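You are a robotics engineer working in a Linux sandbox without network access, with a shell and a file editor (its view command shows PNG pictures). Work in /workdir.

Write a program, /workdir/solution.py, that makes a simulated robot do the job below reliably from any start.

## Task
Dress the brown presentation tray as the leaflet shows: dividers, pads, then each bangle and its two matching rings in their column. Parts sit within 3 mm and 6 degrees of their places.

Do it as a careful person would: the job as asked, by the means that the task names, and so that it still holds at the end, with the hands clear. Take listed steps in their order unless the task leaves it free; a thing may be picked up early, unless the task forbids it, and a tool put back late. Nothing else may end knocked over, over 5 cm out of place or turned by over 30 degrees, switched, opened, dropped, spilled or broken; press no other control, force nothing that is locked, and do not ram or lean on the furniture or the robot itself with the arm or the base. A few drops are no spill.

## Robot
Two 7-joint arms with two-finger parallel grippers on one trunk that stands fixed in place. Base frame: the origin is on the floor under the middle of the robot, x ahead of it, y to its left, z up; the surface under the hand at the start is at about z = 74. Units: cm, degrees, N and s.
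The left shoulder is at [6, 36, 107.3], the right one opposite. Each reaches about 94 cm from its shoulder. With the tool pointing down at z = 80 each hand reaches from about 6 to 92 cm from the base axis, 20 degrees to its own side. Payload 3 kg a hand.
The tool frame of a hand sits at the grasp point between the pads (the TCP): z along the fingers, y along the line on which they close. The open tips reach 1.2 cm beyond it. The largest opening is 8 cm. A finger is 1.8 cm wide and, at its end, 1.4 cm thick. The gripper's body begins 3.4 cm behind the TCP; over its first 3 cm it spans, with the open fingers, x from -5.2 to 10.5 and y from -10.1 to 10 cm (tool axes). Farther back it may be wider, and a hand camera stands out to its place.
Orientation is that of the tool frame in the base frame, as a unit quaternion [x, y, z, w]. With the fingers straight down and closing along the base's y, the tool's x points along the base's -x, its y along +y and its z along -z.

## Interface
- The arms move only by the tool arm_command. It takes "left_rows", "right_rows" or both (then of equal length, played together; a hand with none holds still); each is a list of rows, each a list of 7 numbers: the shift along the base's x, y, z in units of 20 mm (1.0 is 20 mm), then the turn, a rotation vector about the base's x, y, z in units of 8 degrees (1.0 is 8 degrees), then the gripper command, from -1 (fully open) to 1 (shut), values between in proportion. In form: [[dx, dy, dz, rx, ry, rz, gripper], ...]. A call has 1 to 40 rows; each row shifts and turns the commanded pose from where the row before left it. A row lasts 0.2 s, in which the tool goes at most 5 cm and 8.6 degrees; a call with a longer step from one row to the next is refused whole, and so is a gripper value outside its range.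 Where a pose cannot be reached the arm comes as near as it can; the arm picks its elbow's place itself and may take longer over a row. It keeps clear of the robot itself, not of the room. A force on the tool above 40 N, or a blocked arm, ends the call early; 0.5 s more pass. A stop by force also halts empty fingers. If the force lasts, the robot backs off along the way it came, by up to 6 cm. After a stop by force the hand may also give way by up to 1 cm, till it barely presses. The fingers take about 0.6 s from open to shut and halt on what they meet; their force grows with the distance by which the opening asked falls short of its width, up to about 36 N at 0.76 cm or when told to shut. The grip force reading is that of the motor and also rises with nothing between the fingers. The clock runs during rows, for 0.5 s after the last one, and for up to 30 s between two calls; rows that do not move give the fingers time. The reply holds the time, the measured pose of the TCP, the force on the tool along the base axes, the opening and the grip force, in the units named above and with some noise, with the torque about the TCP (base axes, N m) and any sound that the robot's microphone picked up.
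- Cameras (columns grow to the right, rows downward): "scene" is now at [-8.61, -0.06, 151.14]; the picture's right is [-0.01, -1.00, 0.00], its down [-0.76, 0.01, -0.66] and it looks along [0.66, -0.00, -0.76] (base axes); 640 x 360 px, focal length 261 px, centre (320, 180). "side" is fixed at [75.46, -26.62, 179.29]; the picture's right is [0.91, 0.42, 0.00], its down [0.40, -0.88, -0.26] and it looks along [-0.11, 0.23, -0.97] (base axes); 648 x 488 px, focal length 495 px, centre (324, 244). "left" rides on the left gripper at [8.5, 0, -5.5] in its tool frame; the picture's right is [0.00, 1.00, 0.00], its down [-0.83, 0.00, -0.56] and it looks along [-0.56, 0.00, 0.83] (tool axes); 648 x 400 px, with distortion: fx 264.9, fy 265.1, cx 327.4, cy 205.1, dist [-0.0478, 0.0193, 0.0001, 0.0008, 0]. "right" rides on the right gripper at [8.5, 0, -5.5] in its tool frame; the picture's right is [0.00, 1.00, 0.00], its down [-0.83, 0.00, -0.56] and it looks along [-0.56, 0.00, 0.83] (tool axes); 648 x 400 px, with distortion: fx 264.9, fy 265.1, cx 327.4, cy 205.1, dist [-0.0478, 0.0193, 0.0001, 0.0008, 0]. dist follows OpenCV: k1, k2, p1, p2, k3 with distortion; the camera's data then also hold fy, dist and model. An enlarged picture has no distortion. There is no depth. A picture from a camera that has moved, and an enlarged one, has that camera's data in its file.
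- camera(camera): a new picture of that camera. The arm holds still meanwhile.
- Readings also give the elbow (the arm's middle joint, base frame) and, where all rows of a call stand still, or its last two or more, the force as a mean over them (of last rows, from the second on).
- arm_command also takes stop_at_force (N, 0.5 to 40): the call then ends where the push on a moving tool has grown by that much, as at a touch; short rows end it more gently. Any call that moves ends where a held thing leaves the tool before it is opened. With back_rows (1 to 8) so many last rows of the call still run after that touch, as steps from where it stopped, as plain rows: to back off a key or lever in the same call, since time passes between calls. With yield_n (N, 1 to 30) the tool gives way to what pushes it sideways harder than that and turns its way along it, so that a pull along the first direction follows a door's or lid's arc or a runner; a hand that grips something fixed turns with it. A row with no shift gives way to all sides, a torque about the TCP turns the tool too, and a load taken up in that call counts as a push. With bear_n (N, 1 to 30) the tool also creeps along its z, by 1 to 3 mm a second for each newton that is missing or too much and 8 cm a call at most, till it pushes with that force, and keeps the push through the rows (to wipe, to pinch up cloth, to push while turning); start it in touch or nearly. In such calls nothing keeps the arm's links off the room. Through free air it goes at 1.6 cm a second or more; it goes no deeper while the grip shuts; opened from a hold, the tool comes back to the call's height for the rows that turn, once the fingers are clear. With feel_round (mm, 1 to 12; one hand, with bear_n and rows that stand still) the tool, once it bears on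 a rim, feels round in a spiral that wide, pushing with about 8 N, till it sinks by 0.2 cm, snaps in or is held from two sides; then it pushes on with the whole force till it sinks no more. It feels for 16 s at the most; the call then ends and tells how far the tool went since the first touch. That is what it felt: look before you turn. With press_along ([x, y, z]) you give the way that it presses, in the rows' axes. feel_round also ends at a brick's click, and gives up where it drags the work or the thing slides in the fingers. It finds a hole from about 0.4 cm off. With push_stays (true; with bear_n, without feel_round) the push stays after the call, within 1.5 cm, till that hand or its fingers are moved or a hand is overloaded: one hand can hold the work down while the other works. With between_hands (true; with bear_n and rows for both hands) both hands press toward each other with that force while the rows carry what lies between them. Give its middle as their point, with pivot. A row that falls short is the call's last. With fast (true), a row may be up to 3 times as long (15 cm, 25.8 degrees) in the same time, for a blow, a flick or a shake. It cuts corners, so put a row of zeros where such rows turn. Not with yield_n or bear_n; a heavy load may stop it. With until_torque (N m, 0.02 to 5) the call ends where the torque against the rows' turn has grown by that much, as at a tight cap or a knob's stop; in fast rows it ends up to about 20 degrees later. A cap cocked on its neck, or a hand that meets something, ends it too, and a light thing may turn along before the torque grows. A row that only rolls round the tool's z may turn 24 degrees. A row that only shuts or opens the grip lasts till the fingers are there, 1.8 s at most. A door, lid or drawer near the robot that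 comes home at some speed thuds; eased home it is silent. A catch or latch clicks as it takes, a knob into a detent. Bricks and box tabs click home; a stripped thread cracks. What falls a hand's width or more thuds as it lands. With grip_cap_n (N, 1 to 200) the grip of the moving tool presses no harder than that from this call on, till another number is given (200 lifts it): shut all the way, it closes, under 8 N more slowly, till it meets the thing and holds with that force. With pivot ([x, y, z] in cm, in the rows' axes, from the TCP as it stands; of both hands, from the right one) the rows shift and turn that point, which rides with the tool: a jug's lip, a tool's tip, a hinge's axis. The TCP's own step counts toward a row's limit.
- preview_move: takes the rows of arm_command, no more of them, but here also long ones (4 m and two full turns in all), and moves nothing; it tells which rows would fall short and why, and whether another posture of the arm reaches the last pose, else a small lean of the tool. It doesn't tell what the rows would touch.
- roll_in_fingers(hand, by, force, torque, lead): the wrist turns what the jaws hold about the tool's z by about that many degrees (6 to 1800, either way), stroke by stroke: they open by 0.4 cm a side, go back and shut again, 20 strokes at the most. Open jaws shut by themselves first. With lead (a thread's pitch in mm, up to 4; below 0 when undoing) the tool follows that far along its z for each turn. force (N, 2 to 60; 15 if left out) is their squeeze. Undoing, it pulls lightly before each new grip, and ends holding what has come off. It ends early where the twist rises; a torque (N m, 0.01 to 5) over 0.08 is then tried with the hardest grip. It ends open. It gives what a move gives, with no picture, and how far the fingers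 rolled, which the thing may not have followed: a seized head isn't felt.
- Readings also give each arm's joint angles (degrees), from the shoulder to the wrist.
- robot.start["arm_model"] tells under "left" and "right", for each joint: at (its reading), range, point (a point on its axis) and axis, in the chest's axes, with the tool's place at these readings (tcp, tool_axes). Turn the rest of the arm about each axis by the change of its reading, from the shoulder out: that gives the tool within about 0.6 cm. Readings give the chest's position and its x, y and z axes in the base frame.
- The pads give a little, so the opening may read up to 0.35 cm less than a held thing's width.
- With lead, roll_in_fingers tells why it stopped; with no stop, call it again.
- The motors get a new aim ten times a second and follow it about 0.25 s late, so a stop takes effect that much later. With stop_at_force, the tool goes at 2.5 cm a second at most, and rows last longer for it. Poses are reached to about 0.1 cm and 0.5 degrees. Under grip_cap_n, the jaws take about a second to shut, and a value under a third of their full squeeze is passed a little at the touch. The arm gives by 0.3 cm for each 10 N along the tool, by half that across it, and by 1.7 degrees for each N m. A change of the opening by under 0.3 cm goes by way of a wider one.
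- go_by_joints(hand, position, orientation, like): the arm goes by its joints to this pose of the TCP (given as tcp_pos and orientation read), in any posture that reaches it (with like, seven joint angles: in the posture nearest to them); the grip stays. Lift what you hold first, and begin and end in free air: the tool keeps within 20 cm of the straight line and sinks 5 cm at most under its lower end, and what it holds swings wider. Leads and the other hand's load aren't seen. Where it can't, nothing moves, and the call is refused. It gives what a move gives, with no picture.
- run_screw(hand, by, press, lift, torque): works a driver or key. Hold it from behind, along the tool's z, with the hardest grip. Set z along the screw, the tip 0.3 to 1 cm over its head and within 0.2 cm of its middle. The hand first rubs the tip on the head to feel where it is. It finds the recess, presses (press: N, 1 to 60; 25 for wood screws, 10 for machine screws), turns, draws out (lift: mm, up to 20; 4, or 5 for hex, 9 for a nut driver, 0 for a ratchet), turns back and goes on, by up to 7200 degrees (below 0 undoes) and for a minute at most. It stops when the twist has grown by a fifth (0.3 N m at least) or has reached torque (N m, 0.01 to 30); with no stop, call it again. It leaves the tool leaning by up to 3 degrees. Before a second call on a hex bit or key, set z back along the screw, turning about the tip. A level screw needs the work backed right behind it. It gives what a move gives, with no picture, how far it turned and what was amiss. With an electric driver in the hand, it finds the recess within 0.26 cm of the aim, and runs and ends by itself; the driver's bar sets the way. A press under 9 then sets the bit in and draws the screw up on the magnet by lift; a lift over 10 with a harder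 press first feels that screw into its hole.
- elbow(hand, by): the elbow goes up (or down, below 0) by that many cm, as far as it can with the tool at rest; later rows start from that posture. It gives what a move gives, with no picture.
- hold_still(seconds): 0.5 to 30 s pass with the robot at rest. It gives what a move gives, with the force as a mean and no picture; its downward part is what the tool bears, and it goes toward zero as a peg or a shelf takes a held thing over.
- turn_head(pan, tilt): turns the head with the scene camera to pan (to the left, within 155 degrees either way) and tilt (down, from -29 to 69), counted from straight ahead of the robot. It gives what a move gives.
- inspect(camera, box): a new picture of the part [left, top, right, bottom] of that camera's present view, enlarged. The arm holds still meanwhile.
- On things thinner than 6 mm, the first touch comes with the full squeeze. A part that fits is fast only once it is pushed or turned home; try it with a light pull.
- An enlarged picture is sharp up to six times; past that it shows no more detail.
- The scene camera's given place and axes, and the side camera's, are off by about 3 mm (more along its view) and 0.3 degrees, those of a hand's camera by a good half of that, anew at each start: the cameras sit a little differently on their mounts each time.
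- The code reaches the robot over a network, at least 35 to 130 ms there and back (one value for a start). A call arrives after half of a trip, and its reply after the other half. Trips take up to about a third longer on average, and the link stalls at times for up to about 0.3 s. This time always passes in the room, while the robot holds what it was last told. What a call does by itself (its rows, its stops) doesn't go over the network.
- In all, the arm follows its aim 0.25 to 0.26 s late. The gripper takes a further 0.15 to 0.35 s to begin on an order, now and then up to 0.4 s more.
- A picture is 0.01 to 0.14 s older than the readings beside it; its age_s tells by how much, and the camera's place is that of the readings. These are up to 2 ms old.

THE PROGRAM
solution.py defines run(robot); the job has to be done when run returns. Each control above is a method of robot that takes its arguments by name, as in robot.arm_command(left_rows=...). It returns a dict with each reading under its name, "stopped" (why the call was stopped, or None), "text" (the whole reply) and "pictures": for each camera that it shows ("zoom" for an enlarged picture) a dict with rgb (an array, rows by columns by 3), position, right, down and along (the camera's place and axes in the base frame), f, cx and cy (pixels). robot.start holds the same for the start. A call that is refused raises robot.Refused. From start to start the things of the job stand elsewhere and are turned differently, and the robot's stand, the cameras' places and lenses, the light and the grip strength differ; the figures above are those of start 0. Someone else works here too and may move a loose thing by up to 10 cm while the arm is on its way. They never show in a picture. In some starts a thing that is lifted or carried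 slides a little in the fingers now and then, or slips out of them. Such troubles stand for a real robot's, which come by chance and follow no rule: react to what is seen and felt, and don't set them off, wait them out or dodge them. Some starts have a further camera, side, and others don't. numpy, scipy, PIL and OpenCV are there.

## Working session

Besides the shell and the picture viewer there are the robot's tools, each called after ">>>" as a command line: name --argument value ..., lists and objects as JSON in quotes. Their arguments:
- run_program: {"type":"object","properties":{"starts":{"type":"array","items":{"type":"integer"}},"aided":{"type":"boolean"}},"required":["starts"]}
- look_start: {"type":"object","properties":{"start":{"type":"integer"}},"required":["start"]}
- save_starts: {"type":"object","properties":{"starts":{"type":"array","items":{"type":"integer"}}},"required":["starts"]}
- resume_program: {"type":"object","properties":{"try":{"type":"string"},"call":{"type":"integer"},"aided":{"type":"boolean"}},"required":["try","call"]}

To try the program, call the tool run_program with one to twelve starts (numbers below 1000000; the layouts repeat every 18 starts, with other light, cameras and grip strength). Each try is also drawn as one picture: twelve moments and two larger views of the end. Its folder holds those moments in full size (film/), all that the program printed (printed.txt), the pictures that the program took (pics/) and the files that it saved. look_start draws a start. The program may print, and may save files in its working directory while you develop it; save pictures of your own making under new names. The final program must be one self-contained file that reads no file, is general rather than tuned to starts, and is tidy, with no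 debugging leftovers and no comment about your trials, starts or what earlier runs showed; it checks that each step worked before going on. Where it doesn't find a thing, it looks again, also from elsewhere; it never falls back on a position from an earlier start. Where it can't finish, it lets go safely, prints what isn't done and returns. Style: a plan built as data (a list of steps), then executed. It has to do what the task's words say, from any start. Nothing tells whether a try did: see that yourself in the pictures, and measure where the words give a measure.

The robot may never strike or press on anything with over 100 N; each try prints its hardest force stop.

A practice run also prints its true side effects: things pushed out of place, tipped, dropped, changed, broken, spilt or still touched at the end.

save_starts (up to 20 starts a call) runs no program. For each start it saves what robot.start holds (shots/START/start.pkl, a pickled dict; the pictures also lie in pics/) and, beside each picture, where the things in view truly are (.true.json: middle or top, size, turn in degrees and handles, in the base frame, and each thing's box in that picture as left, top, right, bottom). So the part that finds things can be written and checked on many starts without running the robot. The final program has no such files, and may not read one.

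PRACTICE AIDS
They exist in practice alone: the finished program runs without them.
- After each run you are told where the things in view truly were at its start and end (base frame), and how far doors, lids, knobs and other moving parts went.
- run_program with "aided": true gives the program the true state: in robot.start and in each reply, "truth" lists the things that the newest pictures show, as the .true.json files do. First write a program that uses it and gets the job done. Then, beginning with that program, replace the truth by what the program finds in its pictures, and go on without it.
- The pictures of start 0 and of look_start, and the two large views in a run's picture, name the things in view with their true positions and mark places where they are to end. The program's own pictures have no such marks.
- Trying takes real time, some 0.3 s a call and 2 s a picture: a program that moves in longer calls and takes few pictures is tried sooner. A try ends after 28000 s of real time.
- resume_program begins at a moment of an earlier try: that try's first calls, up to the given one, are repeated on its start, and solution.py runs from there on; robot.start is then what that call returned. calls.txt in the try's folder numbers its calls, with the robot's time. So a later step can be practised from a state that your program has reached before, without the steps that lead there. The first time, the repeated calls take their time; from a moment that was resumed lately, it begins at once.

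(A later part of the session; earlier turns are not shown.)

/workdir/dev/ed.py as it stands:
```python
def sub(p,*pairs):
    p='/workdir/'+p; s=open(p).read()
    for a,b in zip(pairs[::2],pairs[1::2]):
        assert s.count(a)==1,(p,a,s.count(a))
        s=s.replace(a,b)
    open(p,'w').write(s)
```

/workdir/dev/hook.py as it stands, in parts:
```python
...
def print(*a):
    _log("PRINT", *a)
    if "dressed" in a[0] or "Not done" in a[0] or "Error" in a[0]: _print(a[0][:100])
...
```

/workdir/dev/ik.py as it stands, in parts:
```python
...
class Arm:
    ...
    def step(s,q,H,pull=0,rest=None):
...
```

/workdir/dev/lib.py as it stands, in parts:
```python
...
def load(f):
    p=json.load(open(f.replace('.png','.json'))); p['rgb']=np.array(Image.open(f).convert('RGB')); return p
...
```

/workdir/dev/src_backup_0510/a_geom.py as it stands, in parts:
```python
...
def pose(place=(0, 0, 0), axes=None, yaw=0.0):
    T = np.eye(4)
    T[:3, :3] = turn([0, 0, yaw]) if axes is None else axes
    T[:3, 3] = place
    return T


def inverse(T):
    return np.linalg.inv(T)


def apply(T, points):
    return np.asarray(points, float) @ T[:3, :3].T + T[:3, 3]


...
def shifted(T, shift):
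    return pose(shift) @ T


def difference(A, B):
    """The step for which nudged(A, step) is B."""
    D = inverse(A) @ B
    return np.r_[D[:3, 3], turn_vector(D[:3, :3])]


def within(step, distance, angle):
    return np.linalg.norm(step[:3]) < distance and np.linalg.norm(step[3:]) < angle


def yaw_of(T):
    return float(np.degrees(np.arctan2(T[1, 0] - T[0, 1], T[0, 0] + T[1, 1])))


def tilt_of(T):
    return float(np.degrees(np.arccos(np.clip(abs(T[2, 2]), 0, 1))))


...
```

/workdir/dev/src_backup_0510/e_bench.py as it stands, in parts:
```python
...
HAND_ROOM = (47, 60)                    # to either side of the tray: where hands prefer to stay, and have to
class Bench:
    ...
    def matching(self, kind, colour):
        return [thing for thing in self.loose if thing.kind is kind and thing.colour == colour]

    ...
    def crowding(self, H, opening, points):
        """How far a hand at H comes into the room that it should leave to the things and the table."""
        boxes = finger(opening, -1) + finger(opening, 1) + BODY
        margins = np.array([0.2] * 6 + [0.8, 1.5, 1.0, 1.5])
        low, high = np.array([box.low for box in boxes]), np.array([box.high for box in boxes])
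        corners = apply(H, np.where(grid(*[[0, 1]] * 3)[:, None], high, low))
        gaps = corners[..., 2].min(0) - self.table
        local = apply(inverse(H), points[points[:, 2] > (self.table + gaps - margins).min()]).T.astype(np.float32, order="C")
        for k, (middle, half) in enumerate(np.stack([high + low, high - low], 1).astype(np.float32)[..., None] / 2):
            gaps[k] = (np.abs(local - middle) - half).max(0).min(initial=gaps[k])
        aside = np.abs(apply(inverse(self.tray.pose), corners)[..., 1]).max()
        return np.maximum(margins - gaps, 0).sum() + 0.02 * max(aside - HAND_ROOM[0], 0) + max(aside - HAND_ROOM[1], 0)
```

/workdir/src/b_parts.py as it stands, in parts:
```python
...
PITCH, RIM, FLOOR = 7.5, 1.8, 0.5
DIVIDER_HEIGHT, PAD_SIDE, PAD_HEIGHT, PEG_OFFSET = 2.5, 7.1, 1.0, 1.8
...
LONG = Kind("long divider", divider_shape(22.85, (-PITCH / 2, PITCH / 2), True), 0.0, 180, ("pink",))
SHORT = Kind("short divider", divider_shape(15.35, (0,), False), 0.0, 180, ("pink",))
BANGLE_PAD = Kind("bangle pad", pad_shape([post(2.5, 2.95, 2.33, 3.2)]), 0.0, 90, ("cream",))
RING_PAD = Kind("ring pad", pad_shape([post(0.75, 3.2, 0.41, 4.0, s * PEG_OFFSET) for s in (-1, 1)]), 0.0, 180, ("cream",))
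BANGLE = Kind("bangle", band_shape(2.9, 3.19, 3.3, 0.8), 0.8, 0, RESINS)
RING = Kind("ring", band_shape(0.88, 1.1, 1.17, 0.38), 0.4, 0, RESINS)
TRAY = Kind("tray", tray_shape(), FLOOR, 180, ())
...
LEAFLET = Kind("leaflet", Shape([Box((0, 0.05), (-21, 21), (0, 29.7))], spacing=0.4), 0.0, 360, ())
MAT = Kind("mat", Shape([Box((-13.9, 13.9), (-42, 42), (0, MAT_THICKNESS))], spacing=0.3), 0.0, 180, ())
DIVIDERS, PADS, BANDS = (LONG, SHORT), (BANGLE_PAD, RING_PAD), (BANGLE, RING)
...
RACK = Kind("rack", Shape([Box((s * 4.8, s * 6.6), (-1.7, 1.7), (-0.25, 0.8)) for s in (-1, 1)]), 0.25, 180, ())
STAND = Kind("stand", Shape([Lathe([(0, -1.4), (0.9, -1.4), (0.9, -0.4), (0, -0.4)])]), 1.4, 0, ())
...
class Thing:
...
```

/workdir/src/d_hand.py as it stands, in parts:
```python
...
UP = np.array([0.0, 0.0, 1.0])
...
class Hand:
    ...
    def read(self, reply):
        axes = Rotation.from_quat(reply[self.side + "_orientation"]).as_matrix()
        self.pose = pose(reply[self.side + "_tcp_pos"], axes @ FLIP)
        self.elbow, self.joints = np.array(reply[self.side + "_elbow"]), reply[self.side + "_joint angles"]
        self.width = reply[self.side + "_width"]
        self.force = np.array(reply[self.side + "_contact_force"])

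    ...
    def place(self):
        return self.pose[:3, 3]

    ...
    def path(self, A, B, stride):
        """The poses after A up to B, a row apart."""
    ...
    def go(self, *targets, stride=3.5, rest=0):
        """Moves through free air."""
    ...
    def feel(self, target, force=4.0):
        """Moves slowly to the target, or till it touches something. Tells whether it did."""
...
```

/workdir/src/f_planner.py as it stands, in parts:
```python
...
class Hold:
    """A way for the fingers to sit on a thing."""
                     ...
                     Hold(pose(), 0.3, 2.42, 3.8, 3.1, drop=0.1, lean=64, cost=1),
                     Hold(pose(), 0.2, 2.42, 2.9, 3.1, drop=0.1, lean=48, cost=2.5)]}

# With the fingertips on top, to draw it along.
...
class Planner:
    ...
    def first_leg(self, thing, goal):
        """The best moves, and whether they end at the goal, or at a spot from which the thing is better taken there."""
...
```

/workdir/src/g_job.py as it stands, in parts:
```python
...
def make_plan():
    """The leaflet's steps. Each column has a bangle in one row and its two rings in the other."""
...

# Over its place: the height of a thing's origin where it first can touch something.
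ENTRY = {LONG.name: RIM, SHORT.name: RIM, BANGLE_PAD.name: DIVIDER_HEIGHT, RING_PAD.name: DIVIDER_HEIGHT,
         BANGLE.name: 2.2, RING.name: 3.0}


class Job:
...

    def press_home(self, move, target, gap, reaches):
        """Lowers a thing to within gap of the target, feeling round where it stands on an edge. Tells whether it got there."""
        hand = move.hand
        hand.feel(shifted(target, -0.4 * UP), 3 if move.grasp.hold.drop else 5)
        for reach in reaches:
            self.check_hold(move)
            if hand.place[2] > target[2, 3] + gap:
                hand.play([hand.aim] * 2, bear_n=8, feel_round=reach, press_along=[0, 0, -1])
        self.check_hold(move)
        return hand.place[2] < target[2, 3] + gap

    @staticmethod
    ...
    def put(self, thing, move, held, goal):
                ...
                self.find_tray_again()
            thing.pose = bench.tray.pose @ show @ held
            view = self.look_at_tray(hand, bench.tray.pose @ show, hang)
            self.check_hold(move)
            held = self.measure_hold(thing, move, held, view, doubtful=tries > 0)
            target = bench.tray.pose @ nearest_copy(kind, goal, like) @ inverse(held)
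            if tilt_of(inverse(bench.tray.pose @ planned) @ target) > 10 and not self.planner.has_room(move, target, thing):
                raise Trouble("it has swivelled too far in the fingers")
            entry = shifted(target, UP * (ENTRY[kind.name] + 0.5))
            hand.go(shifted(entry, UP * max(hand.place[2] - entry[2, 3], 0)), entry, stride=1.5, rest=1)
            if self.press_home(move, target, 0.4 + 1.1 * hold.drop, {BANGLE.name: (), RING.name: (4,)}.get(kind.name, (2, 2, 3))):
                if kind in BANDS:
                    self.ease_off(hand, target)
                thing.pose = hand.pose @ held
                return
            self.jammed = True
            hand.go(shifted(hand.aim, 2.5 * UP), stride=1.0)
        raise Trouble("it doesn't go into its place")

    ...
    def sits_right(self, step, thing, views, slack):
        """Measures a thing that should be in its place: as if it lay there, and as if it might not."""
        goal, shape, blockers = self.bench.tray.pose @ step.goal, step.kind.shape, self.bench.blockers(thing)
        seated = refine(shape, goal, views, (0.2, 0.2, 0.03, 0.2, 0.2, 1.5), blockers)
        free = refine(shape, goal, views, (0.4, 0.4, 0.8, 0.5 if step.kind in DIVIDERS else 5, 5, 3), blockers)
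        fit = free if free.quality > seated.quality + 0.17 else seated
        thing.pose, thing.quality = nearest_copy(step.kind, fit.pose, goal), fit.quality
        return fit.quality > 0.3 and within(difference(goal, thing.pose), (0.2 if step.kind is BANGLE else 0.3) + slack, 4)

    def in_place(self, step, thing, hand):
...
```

View /workdir/dev/m1.png

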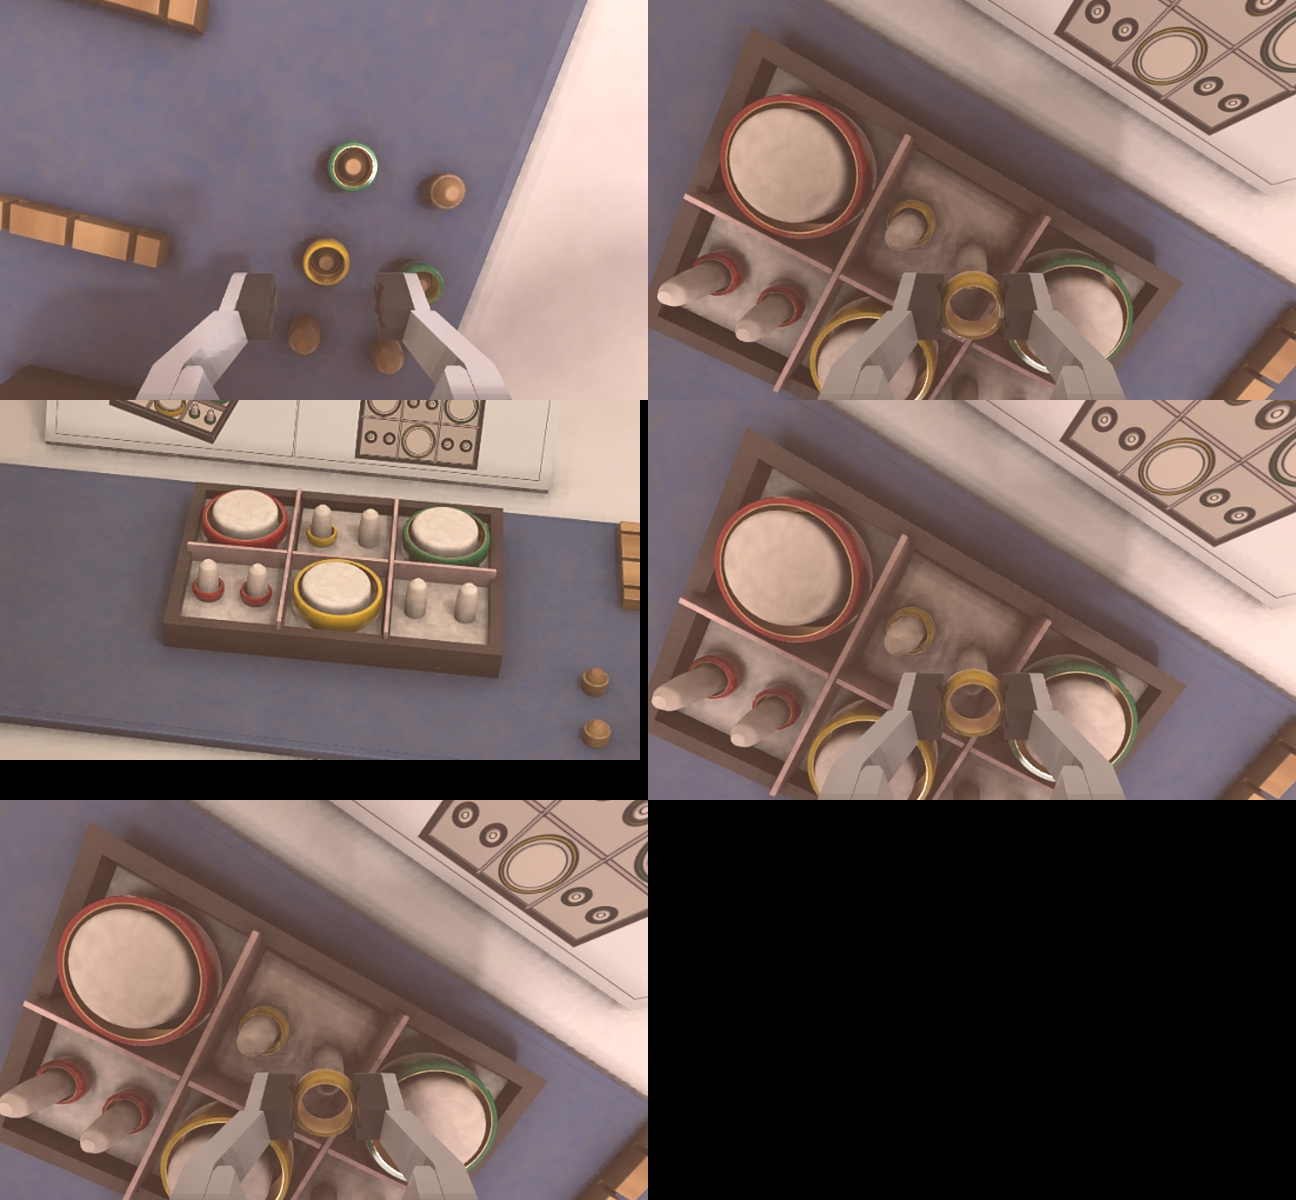

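```bash
cd /workdir && cat > dev/e1.py <<'E'
import sys; sys.path.insert(0,'dev')
from ed import sub
sub('src/e_bench.py','''        aside = np.abs(apply(inverse(self.tray.pose), corners)[..., 1]).max()
        return np.maximum(margins - gaps, 0).sum() + 0.02 * max(aside - HAND_ROOM[0], 0) + max(aside - HAND_ROOM[1], 0)
''','''        aside = np.abs(apply(inverse(self.tray.pose), corners)[..., 1]).max()
        return (np.maximum(margins - gaps, 0).sum() + 1.5 * np.maximum(-gaps, 0).sum()
                + 0.02 * max(aside - HAND_ROOM[0], 0) + max(aside - HAND_ROOM[1], 0))
''')
sub('src/f_planner.py','''                     Hold(pose(), 0.2, 2.42, 2.9, 3.1, drop=0.1, lean=48, cost=2.5)]}
''','''                     Hold(pose(), 0.2, 2.42, 2.9, 3.1, drop=0.1, lean=48, cost=2.5),
                     Hold(pose(), 0.3, 2.42, 3.8, 3.1, drop=1.4, cost=4)]}
''')
sub('src/g_job.py','''# Over its place: the height of a thing's origin where it first can touch something.
ENTRY = {LONG.name: RIM, SHORT.name: RIM, BANGLE_PAD.name: DIVIDER_HEIGHT, RING_PAD.name: DIVIDER_HEIGHT,
         BANGLE.name: 2.2, RING.name: 3.0}
''','''# How a thing goes into its place. entry: the height over it at which the thing first can touch something;
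# reaches: how far (mm) the hand feels round, time after time, if it does; slide: the height from which it slides home by itself
Seat = namedtuple("Seat", "entry reaches slide")
SEATS = {**{kind.name: Seat(RIM, (2, 2, 3), 0) for kind in DIVIDERS},
         **{kind.name: Seat(DIVIDER_HEIGHT, (2, 2, 3), 0) for kind in PADS},
         BANGLE.name: Seat(2.2, (), 0), RING.name: Seat(3.0, (4,), 2.5)}
''','''    def press_home(self, move, target, gap, reaches):
        """Lowers a thing to within gap of the target, feeling round where it stands on an edge. Tells whether it got there."""
        hand = move.hand
        hand.feel(shifted(target, -0.4 * UP), 3 if move.grasp.hold.drop else 5)
        for reach in reaches:
''','''    def press_home(self, move, target, seat):
        """Lowers a thing to the target, feeling round where it stands on an edge. Tells whether it can be let go."""
        hand, gap = move.hand, 0.4 + 1.1 * move.grasp.hold.drop
        hand.feel(shifted(target, -0.4 * UP), 3 if move.grasp.hold.drop else 5)
        for reach in seat.reaches:
''','''        return hand.place[2] < target[2, 3] + gap
''','''        return hand.place[2] < target[2, 3] + max(gap, seat.slide)
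''','''(ENTRY[kind.name] + 0.5)''','''(SEATS[kind.name].entry + 0.5)''',
'''self.press_home(move, target, 0.4 + 1.1 * hold.drop, {BANGLE.name: (), RING.name: (4,)}.get(kind.name, (2, 2, 3)))''','''self.press_home(move, target, SEATS[kind.name])''',
'''        return fit.quality > 0.3 and within(difference(goal, thing.pose), (0.2 if step.kind is BANGLE else 0.3) + slack, 4)
''','''        reach = 0.3 + slack
        if step.kind is BANGLE:         # its post doesn't centre it
            reach = min(reach - (0.13 if thing.tries < 3 else 0.08), 0.22)
        return fit.quality > 0.3 and within(difference(goal, thing.pose), reach, 4)
''')
E
python dev/e1.py; grep -c "feel:" runs/023_*/log.txt | tr '\n' ' '; for d in runs/023_*; do awk '/STEP/{s=$5" "$6} /feel:/{n[s]++} END{for(k in n) printf "%s:%d; ",k,n[k]; print ""}' $d/log.txt; done; cd dev; cat > t44.py <<'E'
from lib import *
from ik import hand_of
import sys
K={k.name:k for k in (*DIVIDERS,*PADS,*BANDS,TRAY,MAT,LEAFLET,RACK,STAND)}
def dec(v):
    if isinstance(v,tuple) and len(v) and isinstance(v[0],str) and v[0]=='THING': return Thing(K[v[1]],*v[2:])
    if isinstance(v,list): return [dec(x) for x in v]
    if isinstance(v,dict): return {k:dec(x) for k,x in v.items()}
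    return v
def state(f):
    st=pickle.load(open(f,'rb')); b=Bench.__new__(Bench); vars(b).update(dec(st['bench'])); b.plan=make_plan(); hs=[]
    for v in st['hands']:
        h=Hand.__new__(Hand); vars(h).update(dec(v)); hs.append(h)
    return b,Planner(b,hs)
if __name__=='__main__':
  for run in sys.argv[1:]:
    import re
    log=open(f'/workdir/runs/{run}/log.txt').read()
    for m in re.finditer(r'\[(\d+) \d+s\] STEP (.*?) cpu.*?choose (\w+) cost (\S+)/',log,re.S):
        b,pl=state(f'/workdir/runs/{run}/state_{m[1]}.pkl'); st=[s for s in b.plan if s.name==m[2]][0]; goal=b.tray.pose@st.goal
        ts=b.matching(st.kind,st.colour)
        if not ts or float(m[4])<5: continue
        t=min(ts,key=lambda t:np.linalg.norm(t.place-goal[:3,3])); mv,direct=pl.first_leg(t,goal); mv=mv[0]
        print(run[-3:],m[2],'was',m[3],m[4],'now',mv.hand.side,f'{mv.cost:.1f}/{mv.grasp.cost:.1f} drop {mv.grasp.hold.drop} yaw {yaw_of(mv.put):.0f} tilt {tilt_of(mv.put):.0f}','' if direct else 'RELAY',flush=True)
E
python t44.py 023_start145 023_start140 023_start143 023_start148 018_start102 018_start107
```

```text
runs/023_start140/log.txt:5 runs/023_start141/log.txt:5 runs/023_start142/log.txt:0 runs/023_start143/log.txt:2 runs/023_start144/log.txt:5 runs/023_start145/log.txt:8 runs/023_start146/log.txt:3 runs/023_start147/log.txt:2 runs/023_start148/log.txt:2 runs/023_start149/log.txt:12 runs/023_start150/log.txt:2 runs/023_start151/log.txt:2 short divider:5; 
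short divider:3; divider cpu:1; bangle pad:1; 

divider cpu:2; 
ring pad:1; short divider:2; divider cpu:1; bangle pad:1; 
ring pad:2; short divider:1; yellow ring:4; bangle pad:1; 
short divider:3; 
ring pad:1; short divider:1; 
ring pad:1; divider cpu:1; 
short divider:3; bangle pad:9; 
short divider:2; 
short divider:2; 
145 long divider was right 25.4 now right 14.1/9.4 drop 0.0 yaw 90 tilt 24 
145 left short divider was right 9.6 now right 7.4/5.6 drop 0.0 yaw -0 tilt 16 
145 right bangle pad was right 7.7 now right 8.0/3.2 drop 0.0 yaw 45 tilt 16 
145 middle ring pad was left 7.4 now left 7.4/2.4 drop 0.0 yaw -90 tilt 24 
145 yellow bangle was left 32.2 now left 48.7/4.8 drop 1.35 yaw -135 tilt 48 
145 green bangle was left 6.9 now left 6.9/2.4 drop 1.35 yaw 150 tilt 24 
145 left yellow ring was left 5.4 now left 5.4/1.6 drop 0.7 yaw -75 tilt 16 
145 right yellow ring was left 17.0 now left 8.9/5.6 drop 1.4 yaw -60 tilt 16 
145 right yellow ring was left 15.8 now left 8.1/5.6 drop 1.4 yaw -57 tilt 16 
140 green bangle was left 5.2 now left 5.2/2.4 drop 1.35 yaw 148 tilt 24 
143 right bangle pad was left 6.2 now left 6.2/1.6 drop 0.0 yaw -45 tilt 8 
148 yellow bangle was left 7.1 now left 7.1/2.4 drop 1.35 yaw -30 tilt 24 
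102 green bangle was left 5.2 now left 5.2/1.6 drop 1.35 yaw -31 tilt 16 
```

```bash
cd /workdir && ls src dev | head -100 && wc -l src/* && cat dev/build.sh && cp -r src dev/src_backup_0630
```

```text
dev:
a.png
b.png
base.py
build.sh
c.png
e1.py
ed.py
geo2.py
geo3.py
geo4.py
geo_tray.py
hook.py
ik.py
lg.sh
lib.py
lsthings.py
m1.png
m2.png
mont.py
o1.txt
o2.txt
pics.py
resume.sh
rings.pkl
src_013
src_backup_0120
src_backup_0330
src_backup_0510
stats.py
t1.py
t10.py
t11.py
t12.py
t13.py
t14.py
t15.py
t16.py
t17.py
t18.py
t19.py
t2.py
t20.py
t21.py
t22.py
t23.py
t24.py
t25.py
t26.py
t27.py
t28.py
t29.py
t3.py
t30.py
t31.py
t32.pkl
t32.py
t33.pkl
t33.py
t34.py
t35.pkl
t35.py
t36.py
t37.py
t38.py
t39.py
t4.py
t40.py
t41.py
t42.py
t43.py
t44.py
t5.py
t6.py
t7.py
t8.py
t9.py
v0.py
x_insert.py
xs.py

src:
a_geom.py
b_parts.py
c_vision.py
d_hand.py
e_bench.py
f_planner.py
g_job.py
  217 src/a_geom.py
  113 src/b_parts.py
  380 src/c_vision.py
  175 src/d_hand.py
  197 src/e_bench.py
  228 src/f_planner.py
  559 src/g_job.py
 1869 total
#!/bin/bash
# build.sh [dev ["extra python"]]
cd /workdir
cat src/[a-y]_*.py > solution.py
if [ "$1" = dev ]; then python - "$2" <<'PY'
import sys
open('/workdir/solution.py','a').write(open('/workdir/dev/hook.py').read().replace('#EXTRA',sys.argv[1]))
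PY
fi
python -m py_compile solution.py && wc -l solution.py
```

```bash
cd /workdir && cat src/a_geom.py src/b_parts.py
```

```text
import itertools
from collections import namedtuple
from dataclasses import dataclass, field

import cv2
import numpy as np
from scipy.spatial import cKDTree
from scipy.spatial.transform import Rotation


# ------------------------------------------------------------------ poses (4 x 4; cm and degrees)

def turn(vector):
    return Rotation.from_rotvec(vector, degrees=True).as_matrix()


def turn_vector(matrix):
    return Rotation.from_matrix(matrix).as_rotvec(degrees=True)


def pose(place=(0, 0, 0), axes=None, yaw=0.0):
    T = np.eye(4)
    T[:3, :3] = turn([0, 0, yaw]) if axes is None else axes
    T[:3, 3] = place
    return T


def inverse(T):
    return np.linalg.inv(T)


def apply(T, points):
    return np.asarray(points, float) @ T[:3, :3].T + T[:3, 3]


def nudged(T, step):
    """T moved by a shift and a turn vector, both in its own axes."""
    return T @ pose(step[:3], turn(step[3:]))


def shifted(T, shift):
    return pose(shift) @ T


def difference(A, B):
    """The step for which nudged(A, step) is B."""
    D = inverse(A) @ B
    return np.r_[D[:3, 3], turn_vector(D[:3, :3])]


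def within(step, distance, angle):
    return np.linalg.norm(step[:3]) < distance and np.linalg.norm(step[3:]) < angle


def yaw_of(T):
    return float(np.degrees(np.arctan2(T[1, 0] - T[0, 1], T[0, 0] + T[1, 1])))


def tilt_of(T):
    return float(np.degrees(np.arccos(np.clip(abs(T[2, 2]), 0, 1))))


def wrapped(angle, period=360.0):
    return (angle + period / 2) % period - period / 2


def unit(v):
    return v / (np.linalg.norm(v, axis=-1, keepdims=True) + 1e-12)


def span(low, high, step):
    return np.linspace(low, high, int(np.ceil((high - low) / step - 1e-9)) + 1)


def either_way(angles):
    return [0] + [sign * angle for angle in angles for sign in (1, -1)]


def grid(*axes):
    return np.stack(np.meshgrid(*axes, indexing="ij"), -1).reshape(-1, len(axes))


# ------------------------------------------------------------------ shapes

class Box:
    def __init__(self, x, y, z):
        self.low, self.high = np.sort(np.array([x, y, z], float), axis=1).T

    def holds(self, points, margin=0.0):
        return ((points > self.low - margin) & (points < self.high + margin)).all(-1)

    def edges(self, spacing):
        """Rows of: point, direction, the normals on either side, sharpness, length."""
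        rows, axes = [], np.eye(3)
        middle, half = (self.low + self.high) / 2, (self.high - self.low) / 2
        for k, a, b in itertools.product(range(3), (-1, 1), (-1, 1)):
            n1, n2 = a * axes[(k + 1) % 3], b * axes[(k + 2) % 3]
            count = max(1, round(2 * half[k] / spacing))
            for t in (np.arange(count) + 0.5) / count * 2 - 1:
                rows.append(np.r_[middle + (n1 + n2 + t * axes[k]) * half, axes[k], n1, n2, 1, 2 * half[k] / count])
        return np.array(rows)

    def skin(self, spacing):
        points = grid(*[span(a, b, spacing) for a, b in zip(self.low, self.high)])
        return points[~self.holds(points, -1e-6)]


class Lathe:
    """A body of revolution about z. Its profile of (radius, z) runs counter-clockwise."""

    def __init__(self, profile, y=0.0, smooth=()):
        self.profile, self.axis, self.smooth = np.array(profile, float), np.array([0, y, 0.0]), smooth
        radius, z = self.profile[:, 0].max(), self.profile[:, 1]
        self.low, self.high = self.axis + [-radius, -radius, z.min()], self.axis + [radius, radius, z.max()]
        self.sides = np.roll(self.profile, -1, 0) - self.profile
        self.normals = unit(self.sides[:, ::-1] * [1, -1])

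    def holds(self, points, margin=0.0):
        r, z = np.hypot(points[..., 0], points[..., 1] - self.axis[1]), points[..., 2]
        inside = np.ones(r.shape, bool)
        for start, side, normal in zip(self.profile, self.sides, self.normals):
            if start[0] > 0 or side[0] > 0:
                inside &= (r - start[0]) * normal[0] + (z - start[1]) * normal[1] < margin
        return inside

    @staticmethod
    def spun(pair, angles):
        return np.stack([pair[0] * np.cos(angles), pair[0] * np.sin(angles), np.full(len(angles), pair[1])], 1)

    def edges(self, spacing):
        count = 8 * max(5, round(self.high[0] * np.pi / 4 / spacing))
        angles, half, ones = np.arange(count) * 2 * np.pi / count, np.pi / count, np.ones((count, 1))
        rows = []
        for k, (corner, side, normal) in enumerate(zip(self.profile, self.sides, self.normals)):
            if corner[0] > 0:
                rows.append(np.hstack([self.axis + self.spun(corner, angles), self.spun((1, 0), angles + np.pi / 2),
                                       self.spun(self.normals[k - 1], angles), self.spun(normal, angles),
                                       ones * (k not in self.smooth), ones * 2 * half * corner[0]]))
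            if corner[0] > 0 and normal[0] > 0.1:
                pieces = max(1, round(np.linalg.norm(side) / spacing))
                for t in (np.arange(pieces) + 0.5) / pieces:
                    rows.append(np.hstack([self.axis + self.spun(corner + t * side, angles), self.spun(unit(side), angles),
                                           self.spun(normal, angles - half), self.spun(normal, angles + half),
                                           ones * 0, ones * np.linalg.norm(side) / pieces]))
        return np.vstack(rows)

    def skin(self, spacing):
        rows = []
        for corner, side in zip(self.profile, self.sides):
            for t in span(0, 1, spacing / np.linalg.norm(side))[:-1]:
                pair = corner + t * side
                rows.append(self.axis + self.spun(pair, span(0, 2 * np.pi, spacing / max(pair[0], spacing))[:-1]))
        return np.vstack(rows)


class Shape:
    """A union of solids, with the edges that a camera can see of it.

    stress gives each edge point its weight, so that telling features count for more.
    """

    def __init__(self, solids, spacing=0.15, stress=None, rounding=0.0):
        self.solids, self.rounding = solids, rounding
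        self.low = np.min([s.low for s in solids], 0)
        self.high = np.max([s.high for s in solids], 0)
        self.corners = grid(*zip(self.low, self.high))
        self.skin = np.vstack([s.skin(max(0.3, 2 * spacing)) for s in solids])
        rows = np.vstack([s.edges(spacing) for s in solids])
        point, n1, n2 = rows[:, 0:3], rows[:, 6:9], rows[:, 9:12]
        free = np.ones(len(rows), bool)
        for a, b in ((n1, n2), (n2, n1)):
            free &= ~self.holds(point + 0.02 * a - 0.01 * b) & ~self.holds(point + 0.02 * a + 0.01 * b)
        if stress:
            rows[:, 13] *= stress(point)
        self.rows = rows[free & (rows[:, 13] > 0)]

    def holds(self, points, margin=0.0):
        inside = np.zeros(points.shape[:-1], bool)
        for solid in self.solids:
            inside |= solid.holds(points, margin)
        return inside

    def hides(self, points, eye, margin):
        """Whether the shape, grown by margin, lies between each point and the eye."""
        hidden = np.zeros(len(points), bool)
        ray = eye - points + 1e-9
        origins, slowness = points.T.copy(), 1 / ray.T.copy()
        for solid in [self, *self.solids]:
            a, b = ((bound[:, None] - origins) * slowness for bound in (solid.low - margin, solid.high + margin))
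            enter, leave = np.minimum(a, b).max(0, initial=0), np.maximum(a, b).min(0, initial=1)
            hit = np.flatnonzero((enter < leave) & ~hidden)
            if len(hit) and isinstance(solid, Lathe):
                t = np.linspace(enter[hit], leave[hit], 24)
                hit = hit[solid.holds(points[hit] + t[..., None] * ray[hit], margin).any(0)]
            if solid is not self:
                hidden[hit] = True
            elif not len(hit):
                break
        return hidden

    def outline(self, eye, count):
        """About count points, evenly spread on the edges seen from the eye, and their directions."""
        point, along, n1, n2, sharp, length = np.split(self.rows, [3, 6, 9, 12, 13], 1)
        sight = unit(eye - point)
        f1, f2 = (sight * n1).sum(1), (sight * n2).sum(1)
        seen = ((f1 > 0) != (f2 > 0)) | ((sharp[:, 0] > 0) & (np.minimum(f1, f2) > 0.03))
        seen = np.flatnonzero(seen)
        seen = seen[~self.hides(point[seen], eye, -0.025)]
        run = np.cumsum(length[seen, 0] * np.linalg.norm(np.cross(along[seen], sight[seen]), axis=1))
        if len(seen):
            seen = seen[np.unique(np.searchsorted(run, (np.arange(count) + 0.5) / count * run[-1]))]
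        point, along, n1, n2 = point[seen], along[seen], n1[seen], n2[seen]
        across = unit(np.cross(along, sight[seen]))
        across *= np.sign((across * (n1 + n2)).sum(1, keepdims=True))
        across = np.where((np.minimum(f1, f2)[seen] > 0)[:, None], unit(n1 + n2), across)
        return point + self.rounding * sharp[seen] * (across - n1 - n2), along


# ------------------------------------------------------------------ the things of the job
# Each has its origin in the middle of its underside, except for the round ones (their middle)
# and the tray (the middle of its floor).

TABLE_Z, MAT_THICKNESS = 74.0, 1.0
PITCH, RIM, FLOOR = 7.5, 1.8, 0.5
DIVIDER_HEIGHT, PAD_SIDE, PAD_HEIGHT, PEG_OFFSET = 2.5, 7.1, 1.0, 1.8


def tray_shape(divided=False):
    inner_x, inner_y, wall, groove, slot = 7.35, 11.1, 0.9, 0.4, 0.18
    z = (-FLOOR, RIM)
    solids = [Box((-inner_x, inner_x), (-inner_y, inner_y), (-FLOOR, 0))]
    for s in (-1, 1):
        solids.append(Box((s * (inner_x + groove), s * (inner_x + wall)), (-inner_y - wall, inner_y + wall), z))
        solids.append(Box((-inner_x - groove, inner_x + groove), (s * (inner_y + groove), s * (inner_y + wall)), z))
        for y in ((-inner_y, -PITCH / 2 - slot), (-PITCH / 2 + slot, PITCH / 2 - slot), (PITCH / 2 + slot, inner_y)):
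            solids.append(Box((s * inner_x, s * (inner_x + groove)), y, z))
        for x in ((-inner_x - groove, -slot), (slot, inner_x + groove)):
            solids.append(Box(x, (s * inner_y, s * (inner_y + groove)), z))
        if divided:
            solids.append(Box((-7.675, 7.675), (s * PITCH / 2 - 0.15, s * PITCH / 2 + 0.15), (0, DIVIDER_HEIGHT)))
    if divided:
        solids.append(Box((-0.15, 0.15), (-11.425, 11.425), (0, DIVIDER_HEIGHT)))
    return Shape(solids, stress=lambda p: p[:, 2] > RIM - 0.01)


def divider_shape(length, notches, notch_on_top):
    """It lies along its x."""
    lower, upper = (0, DIVIDER_HEIGHT / 2), (DIVIDER_HEIGHT / 2, DIVIDER_HEIGHT)
    whole, cut = (lower, upper) if notch_on_top else (upper, lower)
    ends = [-length / 2] + [x + s * 0.19 for x in notches for s in (-1, 1)] + [length / 2]
    solids = [Box((-length / 2, length / 2), (-0.15, 0.15), whole)]
    solids += [Box(x, (-0.15, 0.15), cut) for x in zip(ends[::2], ends[1::2])]
    return Shape(solids, spacing=0.06, stress=lambda p: np.where(np.abs(p[:, :1] - ends).min(1) < 0.01, 4, 1))


def pad_shape(posts):
    base = Box((-PAD_SIDE / 2, PAD_SIDE / 2), (-PAD_SIDE / 2, PAD_SIDE / 2), (0.08, PAD_HEIGHT))
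    return Shape([base] + posts, stress=lambda p: np.where(p[:, 2] > PAD_HEIGHT + 0.01, 2, 1), rounding=0.08)


def post(radius, shoulder, top_radius, top, y=0.0):
    return Lathe([(0, 0.5), (radius, 0.5), (radius, shoulder), (top_radius, top), (0, top)], y, smooth=(2, 3))


def band_shape(inner, edge, outer, half):
    belly = outer - (outer - edge) / 4
    profile = [(inner, -half), (edge, -half), (belly, -half / 2), (outer, 0), (belly, half / 2), (edge, half), (inner, half)]
    return Shape([Lathe(profile, smooth=(1, 2, 3, 4, 5))])


# rest: height of the origin over what it lies on; period: the turn after which it looks the same
Kind = namedtuple("Kind", "name shape rest period colours")
RESINS = ("red", "yellow", "green")
LONG = Kind("long divider", divider_shape(22.85, (-PITCH / 2, PITCH / 2), True), 0.0, 180, ("pink",))
SHORT = Kind("short divider", divider_shape(15.35, (0,), False), 0.0, 180, ("pink",))
BANGLE_PAD = Kind("bangle pad", pad_shape([post(2.5, 2.95, 2.33, 3.2)]), 0.0, 90, ("cream",))
RING_PAD = Kind("ring pad", pad_shape([post(0.75, 3.2, 0.41, 4.0, s * PEG_OFFSET) for s in (-1, 1)]), 0.0, 180, ("cream",))
BANGLE = Kind("bangle", band_shape(2.9, 3.19, 3.3, 0.8), 0.8, 0, RESINS)
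RING = Kind("ring", band_shape(0.88, 1.1, 1.17, 0.38), 0.4, 0, RESINS)
TRAY = Kind("tray", tray_shape(), FLOOR, 180, ())
DIVIDED_TRAY = tray_shape(divided=True)
LEAFLET = Kind("leaflet", Shape([Box((0, 0.05), (-21, 21), (0, 29.7))], spacing=0.4), 0.0, 360, ())
MAT = Kind("mat", Shape([Box((-13.9, 13.9), (-42, 42), (0, MAT_THICKNESS))], spacing=0.3), 0.0, 180, ())
DIVIDERS, PADS, BANDS = (LONG, SHORT), (BANGLE_PAD, RING_PAD), (BANGLE, RING)

# What the dividers and the rings stand in at first, in their own axes.
RACK = Kind("rack", Shape([Box((s * 4.8, s * 6.6), (-1.7, 1.7), (-0.25, 0.8)) for s in (-1, 1)]), 0.25, 180, ())
STAND = Kind("stand", Shape([Lathe([(0, -1.4), (0.9, -1.4), (0.9, -0.4), (0, -0.4)])]), 1.4, 0, ())
HOLDERS = {LONG.name: RACK, SHORT.name: RACK, RING.name: STAND}

# Ranges of log(red / green) and log(green / blue) against white, and the share of a thing that has to show them.
TINTS = {"red": ((0.3, 2.0), (-0.3, 0.17), 0.17),
         "yellow": ((0.02, 0.3), (0.33, 2.0), 0.34),
         "green": ((-2.0, -0.06), (-0.03, 0.6), 0.17),
         "pink": ((0.07, 0.27), (-0.12, 0.12), 0.45),
         "cream": ((-0.15, 0.15), (-0.13, 0.17), 0.6)}


@dataclass(eq=False)
class Thing:
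    kind: Kind
    pose: np.ndarray
    colour: str = ""
    quality: float = 1.0                # of its last sighting; 0 where its pose is a guess
    tries: int = 0                      # how often a hand has gone for it

    @property
    def place(self):
        return self.pose[:3, 3]

    @property
    def points(self):
        return apply(self.pose, self.kind.shape.skin)

    def holds(self, points, margin=0.0):
        return self.kind.shape.holds(apply(inverse(self.pose), points), margin)

    def hides(self, points, eye, margin=0.08):
        back = inverse(self.pose)
        return self.kind.shape.hides(apply(back, points), apply(back, eye), margin)


def copies(kind, T, step=15):
    """The poses that look the same as T."""
    return [T @ pose(yaw=angle) for angle in np.arange(0, 360, kind.period or step)]


def nearest_copy(kind, T, like):
    angle = yaw_of(inverse(T) @ like)
    return T @ pose(yaw=angle - wrapped(angle, kind.period) if kind.period else angle)
```

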